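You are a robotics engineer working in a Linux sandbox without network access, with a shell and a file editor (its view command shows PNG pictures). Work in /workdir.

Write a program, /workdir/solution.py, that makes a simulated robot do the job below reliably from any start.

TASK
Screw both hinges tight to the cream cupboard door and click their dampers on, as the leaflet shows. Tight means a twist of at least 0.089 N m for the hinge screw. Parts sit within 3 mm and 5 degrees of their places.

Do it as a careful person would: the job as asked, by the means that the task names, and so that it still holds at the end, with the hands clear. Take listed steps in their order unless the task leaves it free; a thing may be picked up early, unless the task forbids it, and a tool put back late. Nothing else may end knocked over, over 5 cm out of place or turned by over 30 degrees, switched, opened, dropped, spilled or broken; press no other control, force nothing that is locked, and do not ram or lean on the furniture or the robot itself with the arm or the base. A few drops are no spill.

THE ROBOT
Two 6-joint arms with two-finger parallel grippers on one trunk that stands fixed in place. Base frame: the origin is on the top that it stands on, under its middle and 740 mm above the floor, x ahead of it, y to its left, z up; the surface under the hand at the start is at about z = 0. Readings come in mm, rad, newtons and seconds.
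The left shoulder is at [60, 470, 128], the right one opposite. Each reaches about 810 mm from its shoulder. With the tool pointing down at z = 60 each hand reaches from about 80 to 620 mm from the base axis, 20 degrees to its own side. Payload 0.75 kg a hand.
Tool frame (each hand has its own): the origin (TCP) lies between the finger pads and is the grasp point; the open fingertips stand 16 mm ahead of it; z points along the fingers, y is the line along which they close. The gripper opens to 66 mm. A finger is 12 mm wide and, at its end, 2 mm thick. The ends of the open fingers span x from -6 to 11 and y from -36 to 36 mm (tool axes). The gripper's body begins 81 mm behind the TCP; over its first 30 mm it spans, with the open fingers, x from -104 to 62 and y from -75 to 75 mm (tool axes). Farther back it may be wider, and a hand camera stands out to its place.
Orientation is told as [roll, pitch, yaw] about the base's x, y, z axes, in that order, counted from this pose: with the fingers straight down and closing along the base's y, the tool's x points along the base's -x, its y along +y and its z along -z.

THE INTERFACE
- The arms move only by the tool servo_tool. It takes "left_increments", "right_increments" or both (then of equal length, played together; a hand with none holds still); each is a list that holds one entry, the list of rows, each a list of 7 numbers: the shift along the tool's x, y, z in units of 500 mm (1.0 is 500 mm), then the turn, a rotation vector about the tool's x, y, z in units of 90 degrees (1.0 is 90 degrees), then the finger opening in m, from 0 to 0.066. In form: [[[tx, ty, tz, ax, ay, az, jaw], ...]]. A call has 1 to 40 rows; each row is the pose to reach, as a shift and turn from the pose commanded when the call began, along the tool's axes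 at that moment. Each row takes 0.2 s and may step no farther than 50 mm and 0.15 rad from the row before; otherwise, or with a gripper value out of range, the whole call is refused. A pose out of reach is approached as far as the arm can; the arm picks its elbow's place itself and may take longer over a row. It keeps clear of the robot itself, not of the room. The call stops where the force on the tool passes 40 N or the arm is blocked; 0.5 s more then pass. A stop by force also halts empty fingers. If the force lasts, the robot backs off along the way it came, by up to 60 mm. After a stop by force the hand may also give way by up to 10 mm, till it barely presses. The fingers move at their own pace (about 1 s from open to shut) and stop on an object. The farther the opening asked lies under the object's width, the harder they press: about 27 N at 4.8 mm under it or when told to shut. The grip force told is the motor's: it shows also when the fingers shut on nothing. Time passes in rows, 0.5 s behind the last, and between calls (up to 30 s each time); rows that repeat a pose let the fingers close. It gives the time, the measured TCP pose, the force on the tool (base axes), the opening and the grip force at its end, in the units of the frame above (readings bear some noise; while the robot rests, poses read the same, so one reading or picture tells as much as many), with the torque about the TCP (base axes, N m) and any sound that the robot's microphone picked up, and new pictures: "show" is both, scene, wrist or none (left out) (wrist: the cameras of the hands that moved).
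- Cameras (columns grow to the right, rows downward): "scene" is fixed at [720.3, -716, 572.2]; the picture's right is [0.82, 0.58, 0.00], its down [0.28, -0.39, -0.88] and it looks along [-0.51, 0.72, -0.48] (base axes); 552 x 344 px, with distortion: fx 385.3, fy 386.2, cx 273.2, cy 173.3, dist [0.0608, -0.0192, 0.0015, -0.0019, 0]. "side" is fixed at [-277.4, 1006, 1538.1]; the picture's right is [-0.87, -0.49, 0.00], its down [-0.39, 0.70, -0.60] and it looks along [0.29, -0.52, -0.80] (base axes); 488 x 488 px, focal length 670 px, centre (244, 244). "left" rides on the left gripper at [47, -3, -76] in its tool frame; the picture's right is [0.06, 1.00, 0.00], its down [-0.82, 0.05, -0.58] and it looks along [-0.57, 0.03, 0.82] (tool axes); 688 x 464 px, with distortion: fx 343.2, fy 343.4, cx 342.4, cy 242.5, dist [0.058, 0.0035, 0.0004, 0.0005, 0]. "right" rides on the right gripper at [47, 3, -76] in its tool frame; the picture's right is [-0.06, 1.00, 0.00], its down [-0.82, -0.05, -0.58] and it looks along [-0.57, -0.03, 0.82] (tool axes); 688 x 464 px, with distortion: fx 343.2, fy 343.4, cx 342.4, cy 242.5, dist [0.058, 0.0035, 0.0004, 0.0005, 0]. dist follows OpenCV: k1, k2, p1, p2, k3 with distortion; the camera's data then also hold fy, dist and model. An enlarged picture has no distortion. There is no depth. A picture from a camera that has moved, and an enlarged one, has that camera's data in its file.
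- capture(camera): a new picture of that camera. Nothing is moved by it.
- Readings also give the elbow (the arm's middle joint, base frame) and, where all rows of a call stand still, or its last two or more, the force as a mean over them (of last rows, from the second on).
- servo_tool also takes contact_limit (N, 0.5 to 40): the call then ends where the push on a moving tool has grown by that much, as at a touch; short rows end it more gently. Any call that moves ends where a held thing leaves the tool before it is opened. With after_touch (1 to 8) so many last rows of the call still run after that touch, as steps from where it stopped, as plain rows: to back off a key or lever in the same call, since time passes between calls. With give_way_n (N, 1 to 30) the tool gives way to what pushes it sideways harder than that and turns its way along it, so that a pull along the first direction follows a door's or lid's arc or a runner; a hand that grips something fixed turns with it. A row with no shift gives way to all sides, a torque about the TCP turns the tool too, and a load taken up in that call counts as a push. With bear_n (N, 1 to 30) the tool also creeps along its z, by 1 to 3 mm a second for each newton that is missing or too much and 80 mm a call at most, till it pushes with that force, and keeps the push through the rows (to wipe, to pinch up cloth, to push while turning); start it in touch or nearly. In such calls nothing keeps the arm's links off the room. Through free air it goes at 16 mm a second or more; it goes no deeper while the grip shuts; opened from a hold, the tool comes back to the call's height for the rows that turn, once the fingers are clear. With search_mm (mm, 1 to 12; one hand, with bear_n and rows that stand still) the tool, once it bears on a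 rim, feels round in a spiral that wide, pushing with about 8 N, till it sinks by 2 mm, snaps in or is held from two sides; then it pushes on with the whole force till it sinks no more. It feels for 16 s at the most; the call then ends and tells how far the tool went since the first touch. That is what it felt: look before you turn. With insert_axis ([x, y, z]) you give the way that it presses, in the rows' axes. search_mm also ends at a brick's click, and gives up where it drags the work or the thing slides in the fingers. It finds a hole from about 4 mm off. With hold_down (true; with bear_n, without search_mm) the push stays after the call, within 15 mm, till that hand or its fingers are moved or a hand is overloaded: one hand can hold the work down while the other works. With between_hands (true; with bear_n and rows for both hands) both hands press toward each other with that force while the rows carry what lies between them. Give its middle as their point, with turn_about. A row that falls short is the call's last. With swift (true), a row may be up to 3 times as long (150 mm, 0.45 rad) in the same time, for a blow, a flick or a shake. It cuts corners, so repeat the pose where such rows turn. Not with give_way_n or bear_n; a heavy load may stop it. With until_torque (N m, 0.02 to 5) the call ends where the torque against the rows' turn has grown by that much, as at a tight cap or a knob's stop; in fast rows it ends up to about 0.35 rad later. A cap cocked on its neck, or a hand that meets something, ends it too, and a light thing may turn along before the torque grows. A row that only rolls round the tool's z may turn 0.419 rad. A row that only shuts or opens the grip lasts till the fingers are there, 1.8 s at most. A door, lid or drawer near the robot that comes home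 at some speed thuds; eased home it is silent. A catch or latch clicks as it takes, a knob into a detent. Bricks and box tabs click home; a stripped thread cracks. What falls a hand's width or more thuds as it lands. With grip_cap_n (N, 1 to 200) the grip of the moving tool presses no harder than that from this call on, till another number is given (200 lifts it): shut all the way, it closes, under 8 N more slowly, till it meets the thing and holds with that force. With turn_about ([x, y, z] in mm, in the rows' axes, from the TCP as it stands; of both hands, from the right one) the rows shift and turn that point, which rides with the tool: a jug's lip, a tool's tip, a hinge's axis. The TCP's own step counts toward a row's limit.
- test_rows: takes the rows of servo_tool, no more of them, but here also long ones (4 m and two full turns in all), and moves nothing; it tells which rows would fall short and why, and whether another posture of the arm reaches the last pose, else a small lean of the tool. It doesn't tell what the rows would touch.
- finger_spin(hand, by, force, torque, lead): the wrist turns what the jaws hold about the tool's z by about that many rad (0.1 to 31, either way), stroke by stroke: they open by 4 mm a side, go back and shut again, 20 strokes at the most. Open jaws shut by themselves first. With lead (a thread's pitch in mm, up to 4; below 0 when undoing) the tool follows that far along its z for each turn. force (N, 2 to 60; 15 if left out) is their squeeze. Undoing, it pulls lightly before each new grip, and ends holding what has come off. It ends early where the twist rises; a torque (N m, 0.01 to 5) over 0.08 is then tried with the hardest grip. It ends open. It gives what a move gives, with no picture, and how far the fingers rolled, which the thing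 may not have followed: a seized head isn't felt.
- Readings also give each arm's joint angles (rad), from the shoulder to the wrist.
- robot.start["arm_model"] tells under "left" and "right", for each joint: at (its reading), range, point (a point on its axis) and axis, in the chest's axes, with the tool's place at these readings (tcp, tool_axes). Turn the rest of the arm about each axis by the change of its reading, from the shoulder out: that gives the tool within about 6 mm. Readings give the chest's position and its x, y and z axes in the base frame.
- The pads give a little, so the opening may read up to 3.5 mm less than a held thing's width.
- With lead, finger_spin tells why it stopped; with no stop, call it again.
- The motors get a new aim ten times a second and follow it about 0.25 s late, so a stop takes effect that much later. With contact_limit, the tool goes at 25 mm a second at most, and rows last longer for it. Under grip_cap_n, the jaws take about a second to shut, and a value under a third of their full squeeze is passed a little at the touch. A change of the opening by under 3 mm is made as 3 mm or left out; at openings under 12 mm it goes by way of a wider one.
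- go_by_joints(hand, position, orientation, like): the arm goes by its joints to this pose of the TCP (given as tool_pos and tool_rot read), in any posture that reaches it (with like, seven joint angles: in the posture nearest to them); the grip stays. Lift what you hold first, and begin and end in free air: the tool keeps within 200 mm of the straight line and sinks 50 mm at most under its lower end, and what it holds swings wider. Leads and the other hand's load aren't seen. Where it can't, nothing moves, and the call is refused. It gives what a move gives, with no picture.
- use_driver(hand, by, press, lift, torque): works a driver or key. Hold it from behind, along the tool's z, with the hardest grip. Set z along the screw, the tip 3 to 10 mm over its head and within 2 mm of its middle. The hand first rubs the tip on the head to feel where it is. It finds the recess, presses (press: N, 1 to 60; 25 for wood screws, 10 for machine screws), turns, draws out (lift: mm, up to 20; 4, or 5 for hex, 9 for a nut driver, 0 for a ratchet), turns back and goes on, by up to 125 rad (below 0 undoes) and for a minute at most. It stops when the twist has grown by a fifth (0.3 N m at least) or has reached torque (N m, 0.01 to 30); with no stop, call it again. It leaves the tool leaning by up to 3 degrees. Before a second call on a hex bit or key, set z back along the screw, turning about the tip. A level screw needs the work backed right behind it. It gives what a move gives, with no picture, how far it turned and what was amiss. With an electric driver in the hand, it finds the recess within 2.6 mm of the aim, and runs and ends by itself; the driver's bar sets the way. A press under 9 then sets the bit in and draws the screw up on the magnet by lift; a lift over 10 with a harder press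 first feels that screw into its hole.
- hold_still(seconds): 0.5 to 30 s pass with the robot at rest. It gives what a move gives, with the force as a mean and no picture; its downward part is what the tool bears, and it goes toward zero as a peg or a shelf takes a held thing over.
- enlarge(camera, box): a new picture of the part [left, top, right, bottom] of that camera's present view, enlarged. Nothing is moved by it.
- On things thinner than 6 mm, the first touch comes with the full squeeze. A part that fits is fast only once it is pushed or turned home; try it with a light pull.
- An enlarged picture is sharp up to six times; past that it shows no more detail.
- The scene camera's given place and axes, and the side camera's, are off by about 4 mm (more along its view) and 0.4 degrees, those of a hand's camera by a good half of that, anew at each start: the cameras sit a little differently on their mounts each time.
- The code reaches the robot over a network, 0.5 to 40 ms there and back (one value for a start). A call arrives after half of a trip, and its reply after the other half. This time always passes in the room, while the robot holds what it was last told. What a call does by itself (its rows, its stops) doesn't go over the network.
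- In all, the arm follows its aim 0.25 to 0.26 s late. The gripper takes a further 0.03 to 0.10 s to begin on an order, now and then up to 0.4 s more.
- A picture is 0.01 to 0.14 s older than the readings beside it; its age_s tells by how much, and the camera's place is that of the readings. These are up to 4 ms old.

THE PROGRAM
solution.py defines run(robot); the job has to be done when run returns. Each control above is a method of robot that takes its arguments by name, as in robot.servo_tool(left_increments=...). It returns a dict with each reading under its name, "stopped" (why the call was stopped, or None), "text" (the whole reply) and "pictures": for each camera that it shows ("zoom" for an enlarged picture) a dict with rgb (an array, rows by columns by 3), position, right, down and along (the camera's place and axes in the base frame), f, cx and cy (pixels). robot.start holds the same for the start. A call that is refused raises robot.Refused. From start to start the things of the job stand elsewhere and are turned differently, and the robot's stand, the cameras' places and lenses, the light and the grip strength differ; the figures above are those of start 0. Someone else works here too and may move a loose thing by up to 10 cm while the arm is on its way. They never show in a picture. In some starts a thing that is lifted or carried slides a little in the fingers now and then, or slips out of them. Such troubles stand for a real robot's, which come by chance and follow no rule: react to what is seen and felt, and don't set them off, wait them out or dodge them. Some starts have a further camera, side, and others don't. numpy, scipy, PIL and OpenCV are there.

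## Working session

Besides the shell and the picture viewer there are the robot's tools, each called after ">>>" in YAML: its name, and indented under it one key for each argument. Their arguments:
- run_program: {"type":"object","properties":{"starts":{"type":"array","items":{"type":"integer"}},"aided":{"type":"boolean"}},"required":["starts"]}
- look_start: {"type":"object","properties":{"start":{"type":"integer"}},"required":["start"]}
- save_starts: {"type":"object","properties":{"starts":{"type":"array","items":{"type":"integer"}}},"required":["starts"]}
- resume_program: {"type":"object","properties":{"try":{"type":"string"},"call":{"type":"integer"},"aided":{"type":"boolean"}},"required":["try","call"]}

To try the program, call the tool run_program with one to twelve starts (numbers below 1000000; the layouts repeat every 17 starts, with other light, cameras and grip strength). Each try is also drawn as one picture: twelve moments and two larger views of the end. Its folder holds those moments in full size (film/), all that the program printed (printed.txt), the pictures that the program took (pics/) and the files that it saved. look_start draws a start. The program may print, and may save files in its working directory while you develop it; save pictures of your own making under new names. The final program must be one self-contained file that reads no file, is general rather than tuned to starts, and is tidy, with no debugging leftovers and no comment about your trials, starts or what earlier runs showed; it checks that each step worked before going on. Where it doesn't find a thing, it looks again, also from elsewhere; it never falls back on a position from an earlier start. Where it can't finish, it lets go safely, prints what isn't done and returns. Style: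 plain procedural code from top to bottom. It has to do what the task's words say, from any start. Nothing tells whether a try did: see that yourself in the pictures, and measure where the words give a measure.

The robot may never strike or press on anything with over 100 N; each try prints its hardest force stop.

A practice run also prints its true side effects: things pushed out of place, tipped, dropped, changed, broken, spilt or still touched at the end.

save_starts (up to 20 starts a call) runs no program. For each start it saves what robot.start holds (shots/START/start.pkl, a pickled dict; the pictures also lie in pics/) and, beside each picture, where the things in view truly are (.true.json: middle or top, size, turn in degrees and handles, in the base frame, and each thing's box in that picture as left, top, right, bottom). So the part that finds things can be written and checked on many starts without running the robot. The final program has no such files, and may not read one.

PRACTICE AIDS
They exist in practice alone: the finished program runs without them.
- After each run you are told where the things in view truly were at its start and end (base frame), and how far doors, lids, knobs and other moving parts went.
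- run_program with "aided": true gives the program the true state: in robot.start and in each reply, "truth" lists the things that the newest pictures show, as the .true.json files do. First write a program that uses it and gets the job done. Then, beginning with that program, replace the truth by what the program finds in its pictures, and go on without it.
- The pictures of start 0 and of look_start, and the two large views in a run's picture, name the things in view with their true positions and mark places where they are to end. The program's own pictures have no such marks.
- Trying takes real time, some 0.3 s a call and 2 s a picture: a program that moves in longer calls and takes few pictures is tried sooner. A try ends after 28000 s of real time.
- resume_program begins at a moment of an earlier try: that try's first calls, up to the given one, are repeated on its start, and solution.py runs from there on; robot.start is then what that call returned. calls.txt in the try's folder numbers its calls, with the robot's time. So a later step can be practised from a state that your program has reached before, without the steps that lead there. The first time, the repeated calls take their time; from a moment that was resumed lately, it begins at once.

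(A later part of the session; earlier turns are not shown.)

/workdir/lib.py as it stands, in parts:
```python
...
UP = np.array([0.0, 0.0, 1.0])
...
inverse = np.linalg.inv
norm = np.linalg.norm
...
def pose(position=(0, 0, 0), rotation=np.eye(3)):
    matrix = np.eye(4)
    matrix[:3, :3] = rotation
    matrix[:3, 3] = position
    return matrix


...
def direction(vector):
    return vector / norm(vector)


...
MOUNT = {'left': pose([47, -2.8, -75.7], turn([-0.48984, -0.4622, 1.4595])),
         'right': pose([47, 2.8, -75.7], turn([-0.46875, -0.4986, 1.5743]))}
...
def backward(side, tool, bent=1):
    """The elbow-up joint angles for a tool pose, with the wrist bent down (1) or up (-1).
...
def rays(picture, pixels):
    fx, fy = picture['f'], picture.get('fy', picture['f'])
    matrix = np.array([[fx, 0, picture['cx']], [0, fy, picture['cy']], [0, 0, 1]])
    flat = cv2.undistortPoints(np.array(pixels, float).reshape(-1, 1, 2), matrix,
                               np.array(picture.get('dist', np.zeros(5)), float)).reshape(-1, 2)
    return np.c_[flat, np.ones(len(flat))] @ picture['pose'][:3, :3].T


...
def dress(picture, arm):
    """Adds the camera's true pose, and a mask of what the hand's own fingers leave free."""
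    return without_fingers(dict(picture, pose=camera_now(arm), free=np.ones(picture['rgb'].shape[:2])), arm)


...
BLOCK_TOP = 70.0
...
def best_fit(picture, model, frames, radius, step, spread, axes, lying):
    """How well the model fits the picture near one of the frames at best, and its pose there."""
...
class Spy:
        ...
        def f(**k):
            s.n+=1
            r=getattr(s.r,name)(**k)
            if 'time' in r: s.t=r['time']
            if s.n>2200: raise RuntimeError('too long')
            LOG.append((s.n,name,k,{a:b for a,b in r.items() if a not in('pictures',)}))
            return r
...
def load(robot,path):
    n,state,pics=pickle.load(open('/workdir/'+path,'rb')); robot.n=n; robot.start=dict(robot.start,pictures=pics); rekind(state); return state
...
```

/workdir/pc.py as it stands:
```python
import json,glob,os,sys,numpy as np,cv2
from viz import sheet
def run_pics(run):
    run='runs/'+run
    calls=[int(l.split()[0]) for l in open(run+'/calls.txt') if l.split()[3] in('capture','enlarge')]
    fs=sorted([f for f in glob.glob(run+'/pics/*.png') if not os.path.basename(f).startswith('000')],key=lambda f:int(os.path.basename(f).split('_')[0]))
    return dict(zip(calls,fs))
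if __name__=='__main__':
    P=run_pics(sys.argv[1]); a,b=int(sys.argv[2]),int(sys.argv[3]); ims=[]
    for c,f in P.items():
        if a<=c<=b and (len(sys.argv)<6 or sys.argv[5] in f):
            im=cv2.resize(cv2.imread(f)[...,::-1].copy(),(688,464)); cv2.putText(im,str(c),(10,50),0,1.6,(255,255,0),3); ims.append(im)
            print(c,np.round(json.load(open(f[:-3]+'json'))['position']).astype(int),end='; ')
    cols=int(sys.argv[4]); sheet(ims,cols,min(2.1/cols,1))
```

```bash
cd /workdir && cat src/e_room.py | sed -n 1,210p
```

```text
# ---------------------------------------------------------------- a height map of the bench, and routes over it

CELL = 3.0
CORNER = np.array([-450.0, -720.0, 0.0])
CELLS = grid(np.arange(270), np.arange(480), [0]).reshape(270, 480, 3) * CELL + CORNER
FLOOR = np.where(np.all(abs(CELLS[..., :2]) < DOOR_HALF, -1), DOOR_TOP, 0.0)
RESTS = (abs(CELLS[..., 0] + 186) < 10) & (abs(abs(CELLS[..., 1]) - 100) < 32)
BATTENS = np.all(abs(abs(CELLS[..., :2]) - [112, 162]) < 30, -1) & (FLOOR == 0)
JIG = 29.0 * RESTS + 10.0 * BATTENS         # the rests of the hinges' arms, and the battens round the door's corners
LOW = 32.0          # no loose part or batten is higher
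TALL = 275.0        # nothing on the bench is higher
PARKED = {1: np.array([0, -0.49, 1.68, 0, 1.65, 0]), -1: np.array([0, -0.7, 2.3, 0, -0.45, 0])}


def cell_of(points):
    index = np.round((np.asarray(points)[..., :2] - CORNER[:2]) / CELL).astype(int)
    return np.clip(index[..., 0], 0, FLOOR.shape[0] - 1), np.clip(index[..., 1], 0, FLOOR.shape[1] - 1)


def disc(centre, radius):
    return norm(CELLS[..., :2] - np.asarray(centre)[:2], axis=-1) < radius


def widened(heights, margin):
    size = 2 * int(round(margin / CELL)) + 1
    return cv2.dilate(heights.astype(np.float32), cv2.getStructuringElement(cv2.MORPH_ELLIPSE, (size, size)))


def footprint(points, margin):
    mask = np.zeros(FLOOR.shape, np.uint8)
    cv2.fillConvexPoly(mask, cv2.convexHull(np.column_stack(cell_of(points)[::-1]).astype(np.int32)), 1)
    return widened(mask, margin) > 0


def update_heights(job):
    job['heights'] = np.maximum(job['tall'], FLOOR + LOW * job['occupied'])
    job['padded'] = widened(job['heights'], 15)
    job['roomy'] = np.maximum(job['padded'], LOW) + 8
    job['snug'] = np.maximum(job['heights'], LOW) + 3


def shell(x0, x1, y0, y1, z0, z1, spacing=16):
    """Points on the faces of a box."""
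    points = grid(*[np.linspace(a, b, int((b - a) / spacing) + 2) for a, b in ((x0, x1), (y0, y1), (z0, z1))])
    return points[np.any((points == [x0, y0, z0]) | (points == [x1, y1, z1]), axis=1)]


HAND_POINTS = np.vstack([shell(-25, 25, -75, 75, -97, -72), shell(41, 62, -12, 12, -93, -70),
                         shell(-118, -40, -23, 23, -136, -92), shell(-36, 36, -36, 36, -235, -100, 30)])
FOOT_RADIUS = 113.0
FOOT_HEIGHT = 89.0
ROOM = np.array([10, 62, 45])       # what a hand keeps off its arm's foot, its upper arm's axis and the other arm
TIGHT = np.array([10, 0, 0])        # how much of that it may give up to reach a thing


def body_points(arm, q):
    """Points on the hand, on what it holds and, last, on the forearm, when the motors read q."""
    corners = np.hstack([finger_points(arm['jaw'] or arm['width'], sign).reshape(4, 4, 3) for sign in (-1, 1)])
    fingers = [a + (b - a) * t for a, b in zip(corners, corners[1:]) for t in np.arange(5) / 5]
    load = [] if arm['load'] is None else [apply(arm['held'], arm['load']['hull'])]
    elbow, wrist, tool, _ = chain(arm['side'], q + arm['offset'])
    forearm = np.linspace(wrist, elbow, 8)[:, None] + 36 * grid([-1, 1], [-1, 1], [-1])
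    hand = apply(tool, np.vstack([HAND_POINTS] + fingers + load))
    return apply(arm['base'], np.vstack([hand, forearm.reshape(-1, 3)]))


def shoulder_of(arm):
    return apply(arm['base'], SHOULDER[arm['side']])


def elbow_room(arm, q, points, others):
    """How much room the arm with these points has to spare toward its foot, its upper arm and some other points."""
    elbow, _, tool, _ = chain(arm['side'], q)
    half = (arm['jaw'] or arm['width']) / 2
    balls = np.array([[3, half, 7, 8], [0, half, -54, 35], [0, 55, -100, 35]])      # centre and radius
    balls = np.vstack([balls, balls * [1, -1, 1, 1]])
    centres = apply(tool, balls[:, :3]) - SHOULDER[arm['side']] * [1, 1, 0]
    beside, above = norm(centres[:, :2], axis=1) - FOOT_RADIUS, centres[:, 2] - FOOT_HEIGHT
    off_foot = np.hypot(np.maximum(beside, 0), np.maximum(above, 0)) - balls[:, 3]
    upper_arm = apply(arm['base'], np.linspace(SHOULDER[arm['side']], elbow, 9))
    return np.array([off_foot.min(), cdist(points[:-32:2], upper_arm).min(), cdist(points[::3], others).min()]) - ROOM


def is_clear(arm, q, heights, others, slack=0):
    """Whether the arm keeps over these heights, and has its elbow room but for some slack."""
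    points = body_points(arm, q)
    return np.all(points[:, 2] >= heights[cell_of(points)]) and np.all(elbow_room(arm, q, points, others) + slack > 0)


def other_points(arm):
    return body_points(arm['other'], arm['other']['q'])[::2]


def lifted(arm, q, height, back=0, aside=0):
    """The joints with the hand raised, drawn back and set aside: in a straight line, else by the shoulder alone."""
    tool = tool_at(arm, q)
    straight = joints_for(arm, shifted(tool, about_z(q[0]) @ [-back, aside, height]))
    if within_range(straight) and abs(straight - q).max() < 1.2:
        return straight
    return q + np.array([aside, -height, 0, 0, 0, 0]) / max(norm((tool[:3, 3] - shoulder_of(arm))[:2]), 250)


def route(job, arm, goal, heights):
    """The stops of a low way over these heights to the goal's joint readings, or None."""
    others = other_points(arm)

    def open_leg(start, end, ground=heights, slack=0):
        count = int(abs(end - start).max() / 0.04) + 1
        steps = sorted(np.arange(count + 1) / count, key=lambda t: abs(t - 0.5))
        return all(is_clear(arm, start + (end - start) * t, ground, others, slack) for t in steps)

    def ways_up(q, enough):
        """The poses in the clear to which the hand can rise without coming much nearer to anything."""
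        slack = np.maximum(-elbow_room(arm, q, body_points(arm, q), others), 0) + [3, 5, 12]
        ground = job['tall'] - 3 if is_clear(arm, q, job['tall'] - 3, others, slack) else FLOOR - 99
        ups = []
        for aside, back in itertools.product((0, 60, -60), (0, -50, 60, 140)):
            if len(ups) < enough:
                raised = [lifted(arm, q, height, back, aside) for height in (0, 15, 30, 55, 90, 140, 200, 280)]
                ups += [up for up in raised
                        if within_range(up, 0.0) and open_leg(up, up) and open_leg(q, up, ground, slack)]
        return ups

    def link(ups, overs):
        """The stops from one of these poses to one of those: straight across, else with the arm drawn back."""
        for i, k in sorted(itertools.product(range(len(ups)), range(len(overs))), key=sum):
            if open_leg(ups[i], overs[k]):
                return [ups[i], overs[k]]
        drawn_back = [np.r_[q[0], PARKED[arm['bent']][1:]] for q in (arm['q'], (arm['q'] + goal) / 2, goal)]
        for via in (drawn_back[1:2], drawn_back[::2]):
            up = next((up for up in ups if open_leg(up, via[0])), None)
            over = next((over for over in overs if open_leg(via[-1], over)), None)
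            if up is not None and over is not None and open_leg(via[0], via[-1]):
                return [up, *via, over]
        return None

    for enough in (3, 24) if is_clear(arm, goal, FLOOR - 9, others, TIGHT) else ():
        stops = link(ways_up(arm['q'], enough), ways_up(goal, enough))
        if stops:
            return [b for a, b in zip([arm['q']] + stops, stops + [goal]) if abs(b - a).max() > 1e-4]
    return None


def travel(robot, job, arm, goal):
    """Takes the arm to these joint readings; the other one makes way. False if there is no way or it was stopped."""
    if not arm['synced']:
        synchronise(robot, arm)
    stops, other = route(job, arm, goal, job['roomy']), arm['other']
    if stops is None and other['load'] is None:
        way_out = route(job, other, PARKED[other['bent']], job['roomy'])
        if way_out and swing(robot, other, way_out):
            stops = route(job, arm, goal, job['roomy'])
    if stops is None:
        stops = route(job, arm, goal, job['snug'])
    return stops is not None and (not stops or swing(robot, arm, stops))


def park(robot, job, arm):
    return abs(arm['q'] - PARKED[arm['bent']]).max() < 0.1 or travel(robot, job, arm, PARKED[arm['bent']])


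def effort(arm, q):
    return abs(q - arm['q']) @ [2, 2, 1.5, 1, 1, 0.6]


def leaned(yaw, toward, angle):
    """A tool rotation with the fingers swung from straight down toward a heading."""
    return turn(np.cross(-UP, level(toward)) * angle) @ attitude(yaw)


def aimed(arm, target, rotation, distance, slant):
    """The tool pose that puts the camera this far from a target, on a line of sight that slants from the fingers."""
    sight = np.array([-np.sin(slant), 0, np.cos(slant)])
    return pose(target - rotation @ (sight * distance + arm['mount'][:3, 3]), rotation)


def viewpoints(job, arm, tools):
    """The joint readings of those tool poses that the arm can take with room to spare."""
    others = other_points(arm)
    for tool in tools:
        q = joints_for(arm, tool)
        if within_range(q, 0.1) and is_clear(arm, q, job['roomy'], others):
            yield q


def in_sight(job, eye, target):
    """Whether no tall thing and no fitted part comes between an eye and a target."""
    line = np.linspace(eye, target + direction(eye - target) * 8, 80)
    return np.all(line[:, 2] > job['tall'][cell_of(line)])


def watch_posts(job, arm, target, distances, tilts, headings=np.arange(36) * np.pi / 18):
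    """Joint readings from which the camera sees a target, each with its line of sight.

    The line takes one of the headings; its length and its tilt from the vertical lie within the given ranges.
    """
    random, others, posts = job['random'], other_points(arm), []
    for _ in range(2500):
        rotation = leaned(random.uniform(-np.pi, np.pi), random.choice(headings), random.uniform(*tilts))
        sight, distance, slant = rotation[:, 2], random.uniform(*distances), random.uniform(0.25, 0.8)
        q = joints_for(arm, aimed(arm, target, rotation @ about_y(slant), distance, slant))
        if (within_range(q, 0.1) and in_sight(job, target - sight * distance, target)
                and is_clear(arm, q, job['roomy'], others)
                and cdist(target - np.outer(np.arange(50, distance, 8), sight), others).min() > 22):
            posts.append((q, sight))
        if len(posts) > 40:
            break
    return posts
```

```bash
cd /workdir && python3 pc.py 074_start710 545 662 6 | fold -w 200
```

```text
546 [ 239 -186  192]; 551 [539 -68 164]; 553 [498 -82 155]; 557 [546 -20 213]; 559 [502 -16 210]; 561 [451   6 202]; 563 [460 -53 216]; 567 [544 -32 175]; 570 [323 -69 178]; 573 [ 361 -119  232]; 575 
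[374 -53 188]; 577 [389 -82 270]; 581 [388 -86 306]; 586 [546 -24 179]; 589 [ 282 -154  199]; 593 [282 -97 179]; 595 [497 -42 187]; 599 [ 310 -122  216]; 601 [ 319 -127  257]; 603 [338 -84 242]; 616 [
549  -8 225]; 618 [502  -2 190]; 620 [318 -58 215]; 623 [496 -30 223]; 626 [501 -55 252]; 628 [467 -72 162]; 630 [ 410 -119  148]; 636 [ 301 -164  172]; 638 [271 -83 204]; 642 [542 -54 200]; 645 [347 
-98 164]; 647 [335 -85 206]; 650 [503  16 204]; 652 [336 -83 269]; 658 [ 219 -176  198]; 660 [ 254 -138  215]; 
```

View /workdir/v/a.png

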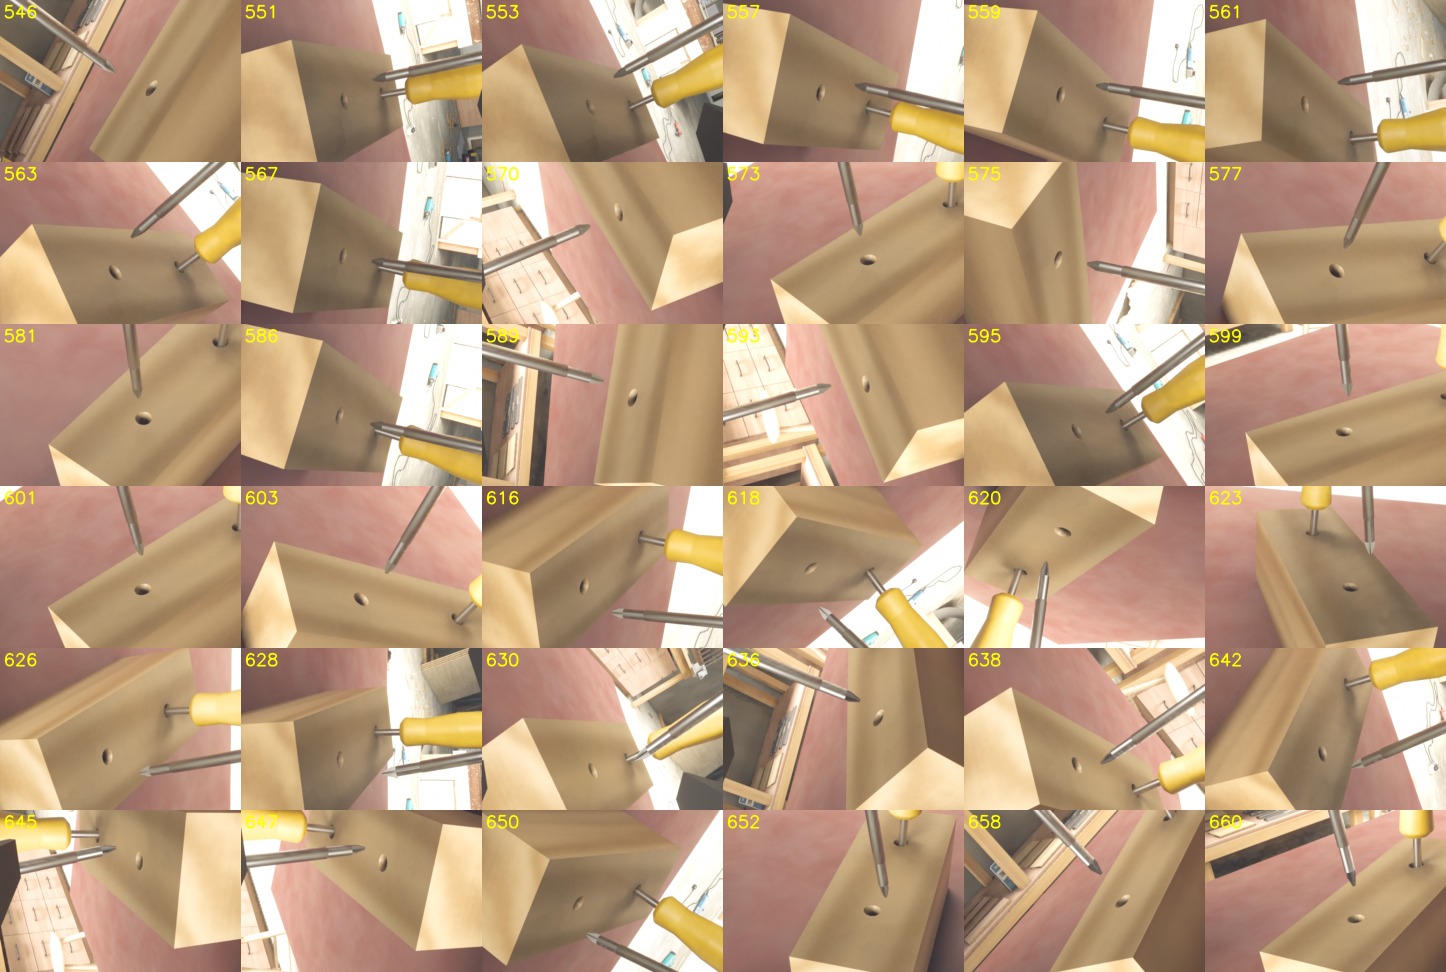

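```bash
cd /workdir && ls -ld --time-style=full-iso runs/074_start7*/ runs/074_start7*/printed.txt | awk '{print $7,$9}' | cut -c1-8,19- | paste - - - - ; grep -n -A22 -E '^def (register|match|best_fit|search|zoom|block_hole_model|screw_hole_model)\(' solution.py | grep -v '^--' | cut -d- -f2- | cut -c1-130 | head -150; cat v1.py; nproc
```

```text
05:25:12 runs/074_start700/	05:24:45 runs/074_start700/printed.txt	05:29:51 runs/074_start701/	05:29:11 runs/074_start701/printed.txt
05:25:19 runs/074_start702/	05:24:52 runs/074_start702/printed.txt	05:21:00 runs/074_start703/	05:20:35 runs/074_start703/printed.txt
05:30:15 runs/074_start704/	05:29:45 runs/074_start704/printed.txt	05:34:07 runs/074_start705/	05:33:28 runs/074_start705/printed.txt
05:21:33 runs/074_start706/	05:21:07 runs/074_start706/printed.txt	05:25:53 runs/074_start707/	05:25:24 runs/074_start707/printed.txt
05:20:27 runs/074_start708/	05:20:00 runs/074_start708/printed.txt	05:24:50 runs/074_start709/	05:24:16 runs/074_start709/printed.txt
05:34:40 runs/074_start710/	05:34:06 runs/074_start710/printed.txt	05:24:42 runs/074_start711/	05:24:14 runs/074_start711/printed.txt
431:def zoom(robot, arm, centre, radius):
    """An enlarged picture of the ball round a point, or None if that is out of view."""
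    lens, camera = robot.start['pictures'][arm['side']], camera_now(arm)
    middle = project(lens, centre, camera)
    half = max(39.0, lens['f'] * radius / max((centre - camera[:3, 3]) @ camera[:3, 2], 30))
    size = np.array(lens['rgb'].shape[1::-1])
    if np.any(middle < 0) or np.any(middle > size):
        return None
    half = np.minimum([1.48 * half, half], size / 2)
    middle = np.clip(middle, half, size - half)
    box = np.r_[middle - half, middle + half].round().astype(int).tolist()
    return dress(robot.enlarge(camera=arm['side'], box=box)['pictures']['zoom'], arm)


# ---------------------------------------------------------------- the door, and calibration on it

DOOR_HALF = np.array([123.0, 173.0])
DOOR_TOP = 18.0
BORES = np.array([[-100.5, 100.0, DOOR_TOP], [-100.5, -100.0, DOOR_TOP]])
BORE_RADIUS = 17.4
SCREW_PLACES = np.array([[6.0, 24.0, 0.0], [6.0, -24.0, 0.0]])       # from the middle of a cup
PILOTS = (BORES[:, None] + SCREW_PLACES).reshape(-1, 3)
CALIBRATION_SPREAD = np.r_[[0.04] * 6, [3, 3, 5, 0.005, 0.005, 0.005], [60, 60, 5, 0.008, 0.008, 0.05]]
737:def screw_hole_model(_eye):
    """The rim of a screw's hole in the flange of a hinge."""
    return flat_edges([ring([0, 0, 0], 3.2, 36)])


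742:def block_hole_model(_eye):
    """The rim of the driver's hole in the tool block."""
    return flat_edges([ring([0, 0, 0], 5.7, 40)])


def head_model(eye):
    return silhouette([HEAD_SOLID], eye, 0.5)


def damper_model(eye):
    """A damper's outline. Its origin is under the middle of its body, and its plunger points along x."""
    return silhouette(DAMPER_SOLIDS, eye, 1.5)


def handle_model(eye):
    """The outline of the electric driver's handle, about the point where it is gripped; z runs up its shaft."""
    edges = silhouette([HANDLE_SOLID], eye, 2.5)
    return [column[edges[0][:, 2] > -26] for column in edges]


def bit_model(eye, length=26):
    """The outline of the driver's bit. Its origin is at its point."""
    edges = silhouette(BIT_SOLIDS, eye, 0.7)
864:def search(picture, model, frames, radius, step, lying):
    """Slides each frame's model about the picture by up to radius mm. Gives a score and a frame for each.

    A frame that is lying keeps its height; any other keeps its distance from the camera.
    """
    eye, along = picture['pose'][:3, 3], picture['pose'][:3, 2]
    middle = model(apply(inverse(frames[0]), eye))[0].mean(0)
    scale = picture['f'] / max((apply(frames[0], middle) - eye) @ along, 30)
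    shrink = max(1.0, step * scale)
    half = int(radius * scale / shrink) + 1
    maps = np.pad(edge_maps(picture, shrink), ((0, 0), (half, half), (half, half)))
    size, results = 2 * half + 1, []
    for frame in frames:
        local, pixels, across = edge_pixels(picture, model, frame)
        ways = np.round(np.arctan2(across[:, 1], across[:, 0]) * 8 / np.pi).astype(int) % 8
        total = np.zeros((size, size), np.float32)
        for (x, y), way in zip(np.round((pixels + 0.5) / shrink - 0.5).astype(int), ways):
            if 0 <= y <= maps.shape[1] - size and 0 <= x <= maps.shape[2] - size:
                total += maps[way, y:y + size, x:x + size]
        offset = (np.array(np.unravel_index(total.argmax(), total.shape))[::-1] - half) * shrink
        centre = apply(frame, middle)
        pixel = project(picture, centre) + offset
        found = on_plane(picture, pixel, centre[2]) if lying else eye + rays(picture, pixel) * ((centre - eye) @ along)
892:def best_fit(picture, model, frames, radius, step, spread, axes, lying):
    """How well the model fits the picture near one of the frames at best, and its pose there."""
    fits = []
    for _, frame in sorted(search(picture, model, frames, radius, step, lying), key=lambda result: -result[0])[:3]:
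        frame, share = fit_edges(picture, model, frame, np.array(spread), step * np.array([3.0, 1.6, 0.9, 0.6]), axes)
        fits.append((share * search(picture, model, [frame], 0, step, lying)[0][0], frame))
    return max(fits, key=lambda fit: fit[0])


901:def match(picture, model, frames, radius, step, spread, axes=np.eye(3), lying=False):
    """The pose near one of the frames at which the model shows in the picture, or None. step is its grain, in mm."""
    if picture is None:
        return None
    quality, frame = best_fit(picture, model, frames, radius, step, spread, axes, lying)
    return frame if quality > 0.36 else None


909:def register(picture, arm, model, frame, radius, step):
    """Shifts the arm's calibration and its picture till a thing that is known to be at this pose shows there."""
    found = match(picture, model, [frame], radius, step, [1, 1, 1, 0, 0, 0])
    if found is not None:
        sight, error = direction((frame - picture['pose'])[:3, 3]), (found - frame)[:3, 3]
        arm['base'] = shifted(arm['base'], sight * (error @ sight) - error)
        picture['pose'] = camera_now(arm)
    return found is not None


def placed_by_two_views(first, frame, second, again, length):
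    """The pose of a rod that shows at a frame in one picture, moved along the lines of sight to fit a second one."""
    eye, other_eye = first['pose'][:3, 3], second['pose'][:3, 3]
    across = np.cross(again[:3, 2], again[:3, 3] - other_eye)
    start, end = (eye + sight * (across @ (other_eye - eye)) / (across @ sight)
                  for sight in apply(frame, [[0, 0, 0], [0, 0, length]]) - eye)
    return aligned(start, (end - start) / length, frame)


# ---------------------------------------------------------------- a height map of the bench, and routes over it

CELL = 3.0
CORNER = np.array([-450.0, -720.0, 0.0])
from lib import *
from pc import run_pics
import json
P=run_pics('071_start600')
n,job,start=pickle.load(open('runs/072_start600/driven.pkl','rb'))
def pic(c,side,width=66.0):
    j=json.load(open(P[c][:-3]+'json')); rgb=cv2.imread(P[c])[...,::-1].copy()
    cam=pose(j['position'],np.array([j['right'],j['down'],j['along']]).T)
    arm=dict(job['arms'][side]); tool=cam@inverse(MOUNT[side])
    arm['q']=backward(side,tool,1); arm['width']=width
    return dress(dict(j,rgb=rgb),arm),arm
if __name__=='__main__':
    for c,place in ((971,SCREW['haunts'][3]),(969,SCREW['haunts'][2]),(379,SCREW['haunts'][3])):
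        for side in ('right','left'):
            p,arm=pic(c,side)
            px=project(p,place+UP*3)
            if not(0<px[0]<p['rgb'].shape[1] and 0<px[1]<p['rgb'].shape[0]): continue
            print(c,side,px,p['rgb'].shape,p['pose'][:3,3])
            yaws=np.arange(0,2*np.pi,yaw_step(SCREW))
            for name,frames,reach in (('rest',[resting(place,y,SCREW['rests'][0]) for y in yaws],24),('stripes',on_stripes(p,place,24),4)):
                for view in (p,roughened(p,frames[0][:3,3])):
                    q,f=best_fit(view,screw_model,frames,reach,0.6,[5,5,*SCREW['wobble'],0.15],np.eye(3),True)
                    print('  ',name,'%.2f'%q,show(f),'thread %.3f'%thread_contrast(p,f),is_loose(job,p,SCREW,f),job['tall'][cell_of(middle_of(SCREW,f))],len(list_takers(job,SCREW,f)))
2
```

```bash
cd /workdir && cat lib.py | head -20 && cat > w1.py <<'EOF'
import sys,json,time
from solution import *
from pc import run_pics
np.set_printoptions(precision=1,suppress=True,linewidth=200)
P=run_pics('074_start710')
arm=dict(side='left',base=np.eye(4),offset=np.zeros(6),mount=MOUNT['left'],creams=[],width=66.0,jaw=66.0,load=None)
def pic(c):
    j=json.load(open(P[c][:-3]+'json')); rgb=cv2.imread(P[c])[...,::-1].copy()
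    cam=pose(j['position'],np.array([j['right'],j['down'],j['along']]).T)
    arm['q']=backward('left',cam@inverse(MOUNT['left']),1)
    return dress(dict(j,rgb=rgb),arm)
if __name__=='__main__':
  for c in [c for c in P if 540<=c<=603]:
    p=pic(c); eye=p['pose'][:3,3]; true=np.array([501.5,-276,BLOCK_TOP])
    mid=np.array(p['rgb'].shape[1::-1])/2
    aim=eye+rays(p,mid)*((true+UP*15-eye)@p['pose'][:3,2]); exp=pose(aim-UP*15)
    out=[]
    for r in (8,22):
        t=time.time(); q,f=best_fit(p,block_hole_model,[exp],r,0.4,[1,1,1,0,0,0],np.eye(3),False)
        out.append('r%d q %.2f off %s %.1f (%.2fs)'%(r,q,(f-exp)[:3,3],norm((f-exp)[:3,3]),time.time()-t))
    print(c,'tilt %.0f'%np.degrees(np.arccos(direction(eye-true)[2])),*out,sep=' | ')
EOF
python3 w1.py; grep -n -B1 -A14 'def dress' solution.py | cut -c1-140
```

```text
"""Fits two cup hinges to the cupboard door, screws them tight and clicks their dampers on.

Lengths are in mm and angles in rad. Poses are 4 x 4 matrices in the work frame: its origin
lies on the table under the middle of the door, x points away from the robot and z up.
"""
import itertools

import cv2
import numpy as np
from scipy import ndimage
from scipy.optimize import least_squares
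from scipy.spatial.distance import cdist
from scipy.spatial.transform import Rotation

# ---------------------------------------------------------------- geometry

UP = np.array([0.0, 0.0, 1.0])
DOWN = np.diag([-1.0, 1.0, -1.0])
inverse = np.linalg.inv
norm = np.linalg.norm
546 | tilt 66 | r8 q 0.62 off [-2.4 -7.2 -4.7] 8.9 (0.09s) | r22 q 0.62 off [-2.4 -7.2 -4.7] 8.9 (0.07s)
551 | tilt 66 | r8 q 0.23 off [-8.2  1.9  1.3] 8.5 (0.07s) | r22 q 0.23 off [-8.2  1.9  1.3] 8.5 (0.07s)
553 | tilt 66 | r8 q 0.24 off [-10.3   1.1   1.2] 10.4 (0.07s) | r22 q 0.24 off [-10.3   1.2   1.2] 10.5 (0.07s)
557 | tilt 61 | r8 q 0.23 off [-8.8  2.1  1.4] 9.1 (0.07s) | r22 q 0.22 off [-9.3  2.5  1.8] 9.8 (0.08s)
559 | tilt 62 | r8 q 0.06 off [-8.1  0.9 -3.1] 8.7 (0.07s) | r22 q 0.29 off [-10.8  -1.7  -0.9] 11.0 (0.08s)
561 | tilt 65 | r8 q 0.07 off [-8.  -2.4 -1.4] 8.4 (0.07s) | r22 q 0.39 off [-10.9  -3.9  -2.4] 11.9 (0.07s)
563 | tilt 57 | r8 q 0.40 off [-10.4  -3.8  -2.4] 11.4 (0.07s) | r22 q 0.40 off [-10.4  -3.9  -2.5] 11.4 (0.07s)
567 | tilt 67 | r8 q 0.30 off [-9.5 -0.9  3. ] 9.9 (0.08s) | r22 q 0.33 off [-9.8 -1.3  2.9] 10.3 (0.07s)
570 | tilt 68 | r8 q 0.07 off [3.1 0.1 7.4] 8.0 (0.07s) | r22 q 0.58 off [ -8.  -13.1  -4.1] 15.9 (0.07s)
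573 | tilt 53 | r8 q 0.04 off [-7.  -3.9 -1.8] 8.3 (0.08s) | r22 q 0.61 off [ -9.5 -10.1  -2. ] 14.1 (0.08s)
575 | tilt 65 | r8 q 0.07 off [-8.5 -1.5 -0.3] 8.6 (0.07s) | r22 q 0.42 off [-12.9  -4.6   1.1] 13.7 (0.07s)
577 | tilt 48 | r8 q 0.08 off [-10.9  -2.3  -0.1] 11.2 (0.07s) | r22 q 0.35 off [-12.1  -7.    1. ] 14.0 (0.07s)
581 | tilt 43 | r8 q 0.04 off [-7.8 -3.3 -0.8] 8.5 (0.07s) | r22 q 0.41 off [-10.5  -9.5  -1.4] 14.2 (0.07s)
586 | tilt 67 | r8 q 0.19 off [-8.8 -0.6  1.4] 8.9 (0.07s) | r22 q 0.23 off [-9.7 -1.4  1.3] 9.9 (0.07s)
589 | tilt 63 | r8 q 0.62 off [-2.6 -9.5 -4.6] 10.8 (0.07s) | r22 q 0.62 off [-2.5 -9.5 -4.7] 10.9 (0.07s)
593 | tilt 69 | r8 q 0.62 off [-5.5 -7.8 -3.3] 10.1 (0.07s) | r22 q 0.60 off [-5.9 -7.7 -3.2] 10.2 (0.07s)
595 | tilt 63 | r8 q 0.34 off [-10.7  -2.1   0. ] 10.9 (0.07s) | r22 q 0.34 off [-10.7  -2.1   0. ] 10.9 (0.07s)
599 | tilt 59 | r8 q 0.07 off [7.8 2.5 7. ] 10.8 (0.07s) | r22 q 0.52 off [-7.6 -7.2 -4. ] 11.3 (0.08s)
601 | tilt 52 | r8 q 0.08 off [-8.1 -2.  -5. ] 9.7 (0.07s) | r22 q 0.61 off [-7.  -7.4 -5.4] 11.5 (0.08s)
603 | tilt 56 | r8 q 0.49 off [-9.3 -5.3 -2.9] 11.1 (0.08s) | r22 q 0.47 off [-9.4 -5.3 -2.8] 11.1 (0.08s)
421-
422:def dress(picture, arm):
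423-    """Adds the camera's true pose, and a mask of what the hand's own fingers leave free."""
424-    return without_fingers(dict(picture, pose=camera_now(arm), free=np.ones(picture['rgb'].shape[:2])), arm)
425-
426-
427-def look(robot, arm):
428-    return dress(robot.capture(camera=arm['side'])['pictures'][arm['side']], arm)
429-
430-
431-def zoom(robot, arm, centre, radius):
432-    """An enlarged picture of the ball round a point, or None if that is out of view."""
433-    lens, camera = robot.start['pictures'][arm['side']], camera_now(arm)
434-    middle = project(lens, centre, camera)
435-    half = max(39.0, lens['f'] * radius / max((centre - camera[:3, 3]) @ camera[:3, 2], 30))
436-    size = np.array(lens['rgb'].shape[1::-1])
```

```bash
cd /workdir && cat m_full.py && sed -n 80,140p dev.py | cut -c1-260 && cat build.sh && cp m_full.py m.py && sh build.sh
```

```text
SCREW_SLOTS=screw_slots(HINGE_SLOTS)
DAMPER_SLOTS=[h@DAMPER_ON_HINGE for h in HINGE_SLOTS]
def main(robot): real_run(robot)
    wrap_('find_handle',lambda r,ro,a,f:(r,'' if r is None else gap(r,f)[:3],'' if r is None else np.degrees(gap(r,f)[3:]),'tool',tool_now(a)[:3,3]))
    wrap_('check_driver',lambda r,ro,a:(r,'grip',a['held'][:3,3],'tip',apply(a['held'],DRIVER_TIP),a['width']))
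    wrap_('sight_bit',lambda r,ro,a,m,s,rr:(None if r is None else r[1],camera_now(a['other'])[:3,3]-s[:3,3]))
    wrap_('locate_bit',lambda r,ro,j,a,m,s,rr:(r,apply(a['held'],DRIVER_TIP),'tip',apply(load_now(a),DRIVER_TIP)-s[:3,3]))
    for nm in ('put_aside','screw_is_in','take_driver','return_driver','drive_screw','bend_wrist','locate_driver'): wrap_(nm,lambda r,*a:(r,))
    wrap_('draw_out',lambda r,ro,a,p:(nose_miss(a,p),a['reply']['right_ft_force']))
    wrap_('relay_way',lambda r,*a:(r[0],r[1],r[3]))
    wrap_('move_aside',lambda r,*a:(r,)); wrap_('has_entered',lambda r,*a:(r,)); wrap_('screw_by_two_views',lambda r,*a:(None if r is None else 'tilt %.2f'%np.arccos(min(r[2,2],1)),)); wrap_('find_standing',lambda r,*a:None if r is None else (r,))
    wrap_('screw_stands',lambda r,*a:(r,))
    wrap_('lay_down',lambda r,*a:(r,))
    wrap_('rise',lambda r,ro,a,h,*x:None)
    wrap_('seen_near',lambda r,ro,a,k,s:(None if r is None else gap(r,s),))
    wrap_('install',lambda r,ro,j,k,s,f:(k,'left',len(r),'t',robot.t))
    play0=g['play']
    import sys
    def play1(ro,a,aims):
        r=play0(ro,a,aims); who=sys._getframe(1).f_code.co_name
        if who in ('set_in','push_screw_in','pick','press_till_snap','feed','return_driver','drive_screw','click_damper_on'):
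            note(str(robot.n),'  play in',who,'nose',apply(tool_now(a)@a['held'],a['load']['nose']) if a['load'] else '','tips',apply(tool_now(a),[0,0,16]),'F',a['reply'][a['side']+'_ft_force'],a['heard'])
        return r
    g['play']=play1
def upgrade(job,hinges=True):
    L,R=job['arms']['left'],job['arms']['right']; L['other'],R['other']=R,L
    for a in job['arms'].values():
        if len(a['fit'])==24: a['fit']=np.delete(a['fit'],range(6,12)); a['failures']=[]; calibrate(a)
    if hinges:
        job['tall'][(job['tall']<40)]=0
        for s in HINGE_SLOTS: mark_fitted(job,HINGE,s)
    update_heights(job); return job
def rekind(job):
    for a in job['arms'].values():
        if a['load']: a['load']=globals()[a['load']['name'].upper()]
real_run=run
def saving(robot):
    g=globals()
    def after(name,tag):
        f=g[name]
        def w(ro,job,*a):
            r=f(ro,job,*a); t=tag(*a); note('##',t,str(robot.n))
            if not os.path.exists(t+'.pkl'): save(robot,t,job)
            return r
        g[name]=w
    after('get_ready',lambda:'cal'); after('install',lambda k,*a:k['name']+'s'); after('drive_screws',lambda *a:'driven')
def run(robot):
    robot=Spy(robot); spy_on(robot); trace(robot); saving(robot)
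    try: main(robot)
    finally: dump(); open('trace.txt','w').write('\n'.join(OUT)+'\n')
def revive(robot,run,name='screws'):
    """job state at the resumed moment of a run, from its log"""
    import re
    job=load(robot,'runs/%s/%s.pkl'%(run,name)); L=pickle.load(open('/workdir/runs/%s/log.pkl'%run,'rb')); aims={}
    for n,nm,k,r in L:
        if nm=='go_by_joints': aims[k['hand']]=pose(k['position'],Rotation.from_euler('xyz',k['orientation']).as_matrix()@DOWN)
        if nm=='servo_tool':
            s=list(k)[0].split('_')[0]; row=np.array(k[s+'_increments'][0][-1]); job['arms'][s]['jaw']=row[6]*1000
            if s in aims: aims[s]=aims[s]@pose(row[:3]*500,turn(row[3:6]*np.pi/2))
        if r.get('time')==robot.start['time']: break
    robot.n=n; take_readings(job['arms']['left'],r)
    for s,a in job['arms'].items(): a['aim']=backward(s,aims[s],a['bent'])
    arm=job['arms']['right']; tip=None
    for l in open('/workdir/runs/%s/trace.txt'%run):
cd /workdir; cat src/[a-z]_*.py dev.py m.py > solution.py; cat src/[a-z]_*.py dev.py head.py > lib.py; python3 -c "import solution"
```

>>> run_program:
  starts: [710]
  aided: true

```text
start 710: the program ran to its end; ended at 1833 s after 817 calls; force stops 0; side effects: none; picture: runs/075_start710/film.png
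truly, at the start (base frame, mm): cup hinge middle [171.0, 238.0, 11.0], turned -168.0 degrees; cup hinge middle [468.0, 199.0, 11.0], turned 90.0 degrees; hinge damper middle [522.0, 326.0, 9.0], turned 60.0 degrees; hinge screw middle [132.0, -362.0, 3.0], turned 173.0 degrees; hinge screw middle [161.0, -215.0, 3.0], turned -144.0 degrees; hinge damper middle [473.0, 454.0, 9.0], turned -80.0 degrees; hinge screw middle [374.0, -273.0, 3.0], turned -126.0 degrees; hinge screw middle [315.0, -367.0, 3.0], turned -73.0 degrees; cupboard door middle [430.0, -20.0, 9.0], turned -90.0 degrees; electric cross screwdriver middle [501.0, -276.0, 159.0], turned -111.0 degrees; way bar (green end pushed in: it drives in; red: o middle [497.0, -274.0, 108.0], slid to 5.0 (shut -5.0, open 5.0); electric cross screwdriver shaft middle [502.0, -276.0, 55.0], turned to 0.0 degrees (shut 0.0, open 360.0); cross screwdriver middle [471.0, -355.0, 101.0], turned -111.0 degrees; tool block middle [486.0, -316.0, 35.0], turned -111.0 degrees; leaflet middle [691.0, 109.0, 133.0], turned -87.0 degrees
truly, at the end (base frame, mm): cup hinge middle [294.0, -120.0, 22.0], turned -90.0 degrees; cup hinge middle [295.0, 80.0, 22.0], turned -90.0 degrees; hinge damper middle [286.0, -120.0, 40.0], turned -90.0 degrees; hinge screw middle [335.0, 56.0, 14.0], turned -102.0 degrees; hinge screw middle [335.0, 104.0, 14.0], turned -36.0 degrees; hinge damper middle [286.0, 80.0, 40.0], turned -90.0 degrees; hinge screw middle [335.0, -96.0, 14.0], turned 68.0 degrees; hinge screw middle [335.0, -144.0, 14.0], turned -49.0 degrees; cross screwdriver middle [471.0, -354.0, 101.0], turned -111.0 degrees; electric cross screwdriver middle [499.0, -274.0, 159.0], turned -100.0 degrees; way bar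 (green end pushed in: it drives in; red: o middle [496.0, -274.0, 108.0], slid to 5.0 (shut -5.0, open 5.0); cupboard door middle [430.0, -20.0, 9.0], turned -90.0 degrees; tool block middle [486.0, -316.0, 35.0], turned -111.0 degrees; electric cross screwdriver shaft middle [502.0, -276.0, 55.0], turned to -8986.8 degrees (shut 0.0, open 360.0)
truly, parts that move: way bar (green end pushed in: it drives in; red: o slides from -5 (shut) to 5 (open) mm: 5 at the start, 5 to 5 on the way, 5 at the end; electric cross screwdriver shaft turns from 0 (shut) to 360 (open) degrees: 0 at the start, -8986.8 to 0 on the way, -8986.8 at the end
cal@119 hinges@234 screws@534 driven@741 dampers@816 Both hinges are screwed tight and both dampers are on.
```

```bash
cd /workdir && cp final_v4.py solution.py && awk '/drive_screw True/{n++} n>=4' runs/075_start710/trace.txt | sed '/return_driver [TF]/q' | cut -c1-190 | head -90
```

```text
663-719 drive_screw True
724-724 best_fit block_hole_model q 0.52 <[  72.8 -257.3   68.6] z[0. 0. 1.]> d [ 1.11 -1.74 -1.38]
724-724 register l True [0.63 1.11 0.41]
724-724 best_fit shaft_model q 0.74 <[  77.3 -259.    85.5] z[-0.11  0.06  0.99]> d 
723-724 sight_bit [150.24  -0.02  24.11] [-265.2    97.87  148.97]
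728-728 best_fit block_hole_model q 0.48 <[  71.7 -257.9   69.5] z[0. 0. 1.]> d [-0.05 -2.3  -0.51]
728-728 register l True [-0.3   0.3  -0.49]
728-728 best_fit shaft_model q 0.86 <[  68.6 -257.7   99.5] z[-0.02  0.03  1.  ]> d 
727-728 sight_bit [147.34   1.3   14.2 ] [ 48.01 270.45 133.71]
721-728 locate_bit True [146.92   1.78  14.23] tip [-2.8  -1.31 18.63]
728-732 hover r True at [  71.75 -254.62   78.62] miss [0.01 0.95 1.62]
733   play in return_driver nose [  72.53 -255.48   62.05] tips [  88.49 -258.53  208.09] F (0.40 0.80 1.30) click
738-738 best_fit handle_model q 0.77 <[  73.1 -256.3  154.4] z[-0.  0.  1.]> d [ 1.35 -0.71  4.44]
737-738 find_handle <[  73.1 -256.3  154.4] z[-0.  0.  1.]> [ 1.35 -0.71  4.44] [-0.23 -0.04  0.41] tool [  73.17 -253.65  209.06]
739-741 bend_wrist True
719-741 return_driver True
```

```bash
cd /workdir && grep -E 'find_handle|locate_driver|take_driver' runs/075_start710/trace.txt | cut -c1-220; for r in runs/070_* runs/069_* runs/067_*; do [ -f $r/trace.txt ] && echo -n "$(basename $r | cut -c1-3,10-):$(grep -c 'best_fit block_hole_model' $r/trace.txt)/$(grep 'best_fit block_hole_model' $r/trace.txt | awk '$5<=0.36' | wc -l) "; done; echo
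```

```text
73-76 locate_driver True
536-538 locate_driver True
542-543 find_handle <[  71.7 -255.6  151.2] z[-0.  0.  1.]> [0.65 0.03 1.72] [ -0.21  -0.05 -10.49] tool [  71.37 -254.88  205.63]
534-548 take_driver True
737-738 find_handle <[  73.1 -256.3  154.4] z[-0.  0.  1.]> [ 1.35 -0.71  4.44] [-0.23 -0.04  0.41] tool [  73.17 -253.65  209.06]
070530:2/0 070531:2/0 070532:5/0 070533:4/0 070534:2/0 070535:2/0 070536:2/0 070537:2/0 070538:4/0 070539:2/0 070540:5/0 070541:2/0 069524:2/0 067509:0/0 067510:0/0 067511:0/0 067513:0/0 067516:0/0 067524:0/0 
```

```bash
cd /workdir && cmp solution.py runs/074_start711/solution.py && echo "solution.py is the file of run 074" && python3 - <<'EOF'
import cv2,numpy as np
ims=[]
for s in (700,702,703,704,705,707,708,709):
    im=cv2.imread(f'runs/074_start{s}/film.png')[600:,640:].copy()
    cv2.putText(im,str(s),(30,385),0,1.0,(0,255,255),2); ims.append(im)
cv2.imwrite('v/ends.png',np.vstack([np.hstack(ims[i:i+2]) for i in range(0,8,2)]))
EOF
```

```text
solution.py is the file of run 074
```

View /workdir/v/ends.png

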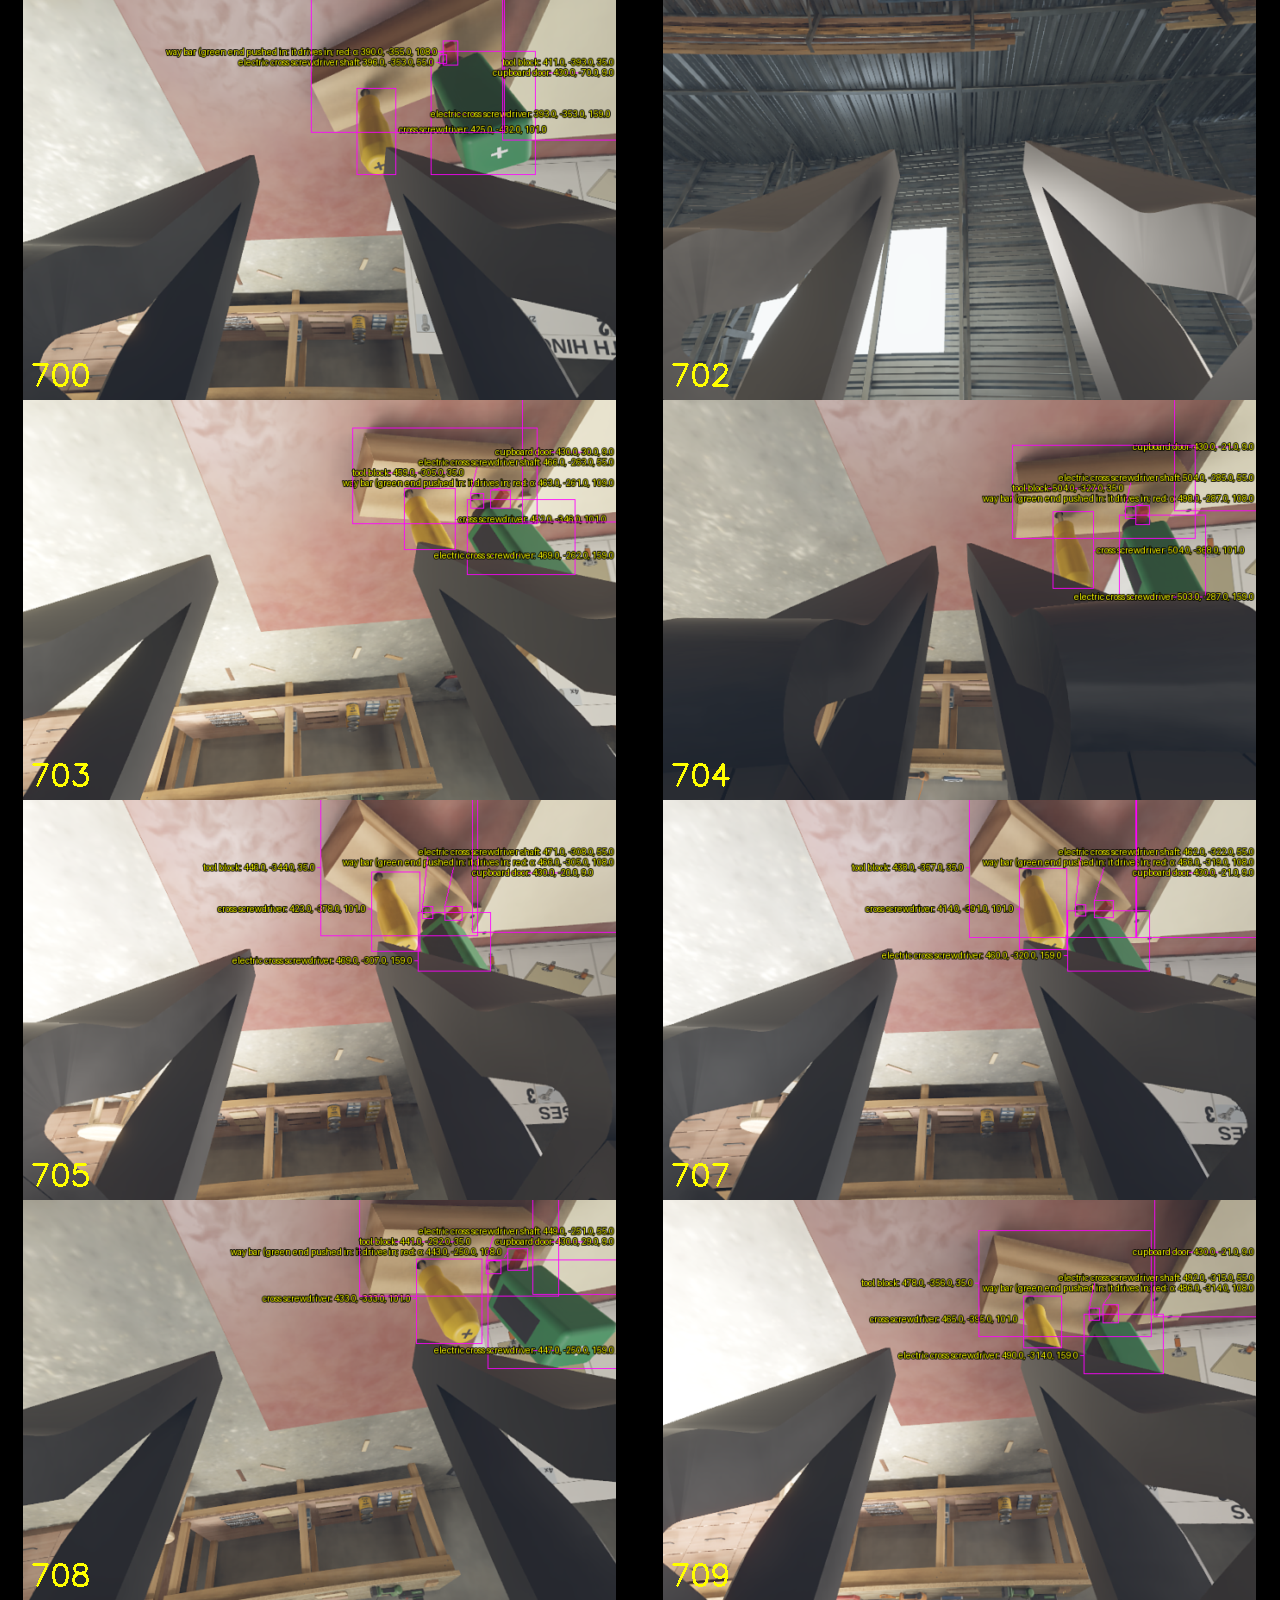

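```bash
cd /workdir && python3 - <<'EOF'
import cv2,json,numpy as np
from pc import run_pics
door={700:-70,702:-20,703:30,704:-20,705:-20,707:-20,708:30,709:-20}
rows=[]
for s,y in door.items():
    P=run_pics(f'074_start{s}'); J={c:json.load(open(f[:-3]+'json')) for c,f in P.items() if c>max(P)-130}
    row=[]
    for dy in (-100,100):
        mid=np.array([335.5,y+dy,21.]); found=[]
        for c,j in sorted(J.items(),reverse=True):
            im=cv2.imread(P[c]); h,w=im.shape[:2]
            d=(mid+[[0,24,0],[0,-24,0],[0,0,0]]-j['position'])@np.array([j['right'],j['down'],j['along']]).T
            px=d[:,:2]/d[:,2:]*j['f']+[j['cx'],j['cy']]
            if (d[:,2]>40).all() and (px>-30).all() and (px<[w+30,h+30]).all():
                im=cv2.resize(im,(384,259)); cv2.putText(im,f'{s} y{dy} #{c}',(4,18),0,.6,(0,255,255),2); found.append(im)
            if len(found)==2: break
        row+=found+[np.zeros((259,384,3),np.uint8)]*(2-len(found))
    rows.append(np.hstack(row))
cv2.imwrite('v/ends.png',np.vstack(rows))
EOF
```

```text
(no output)
```

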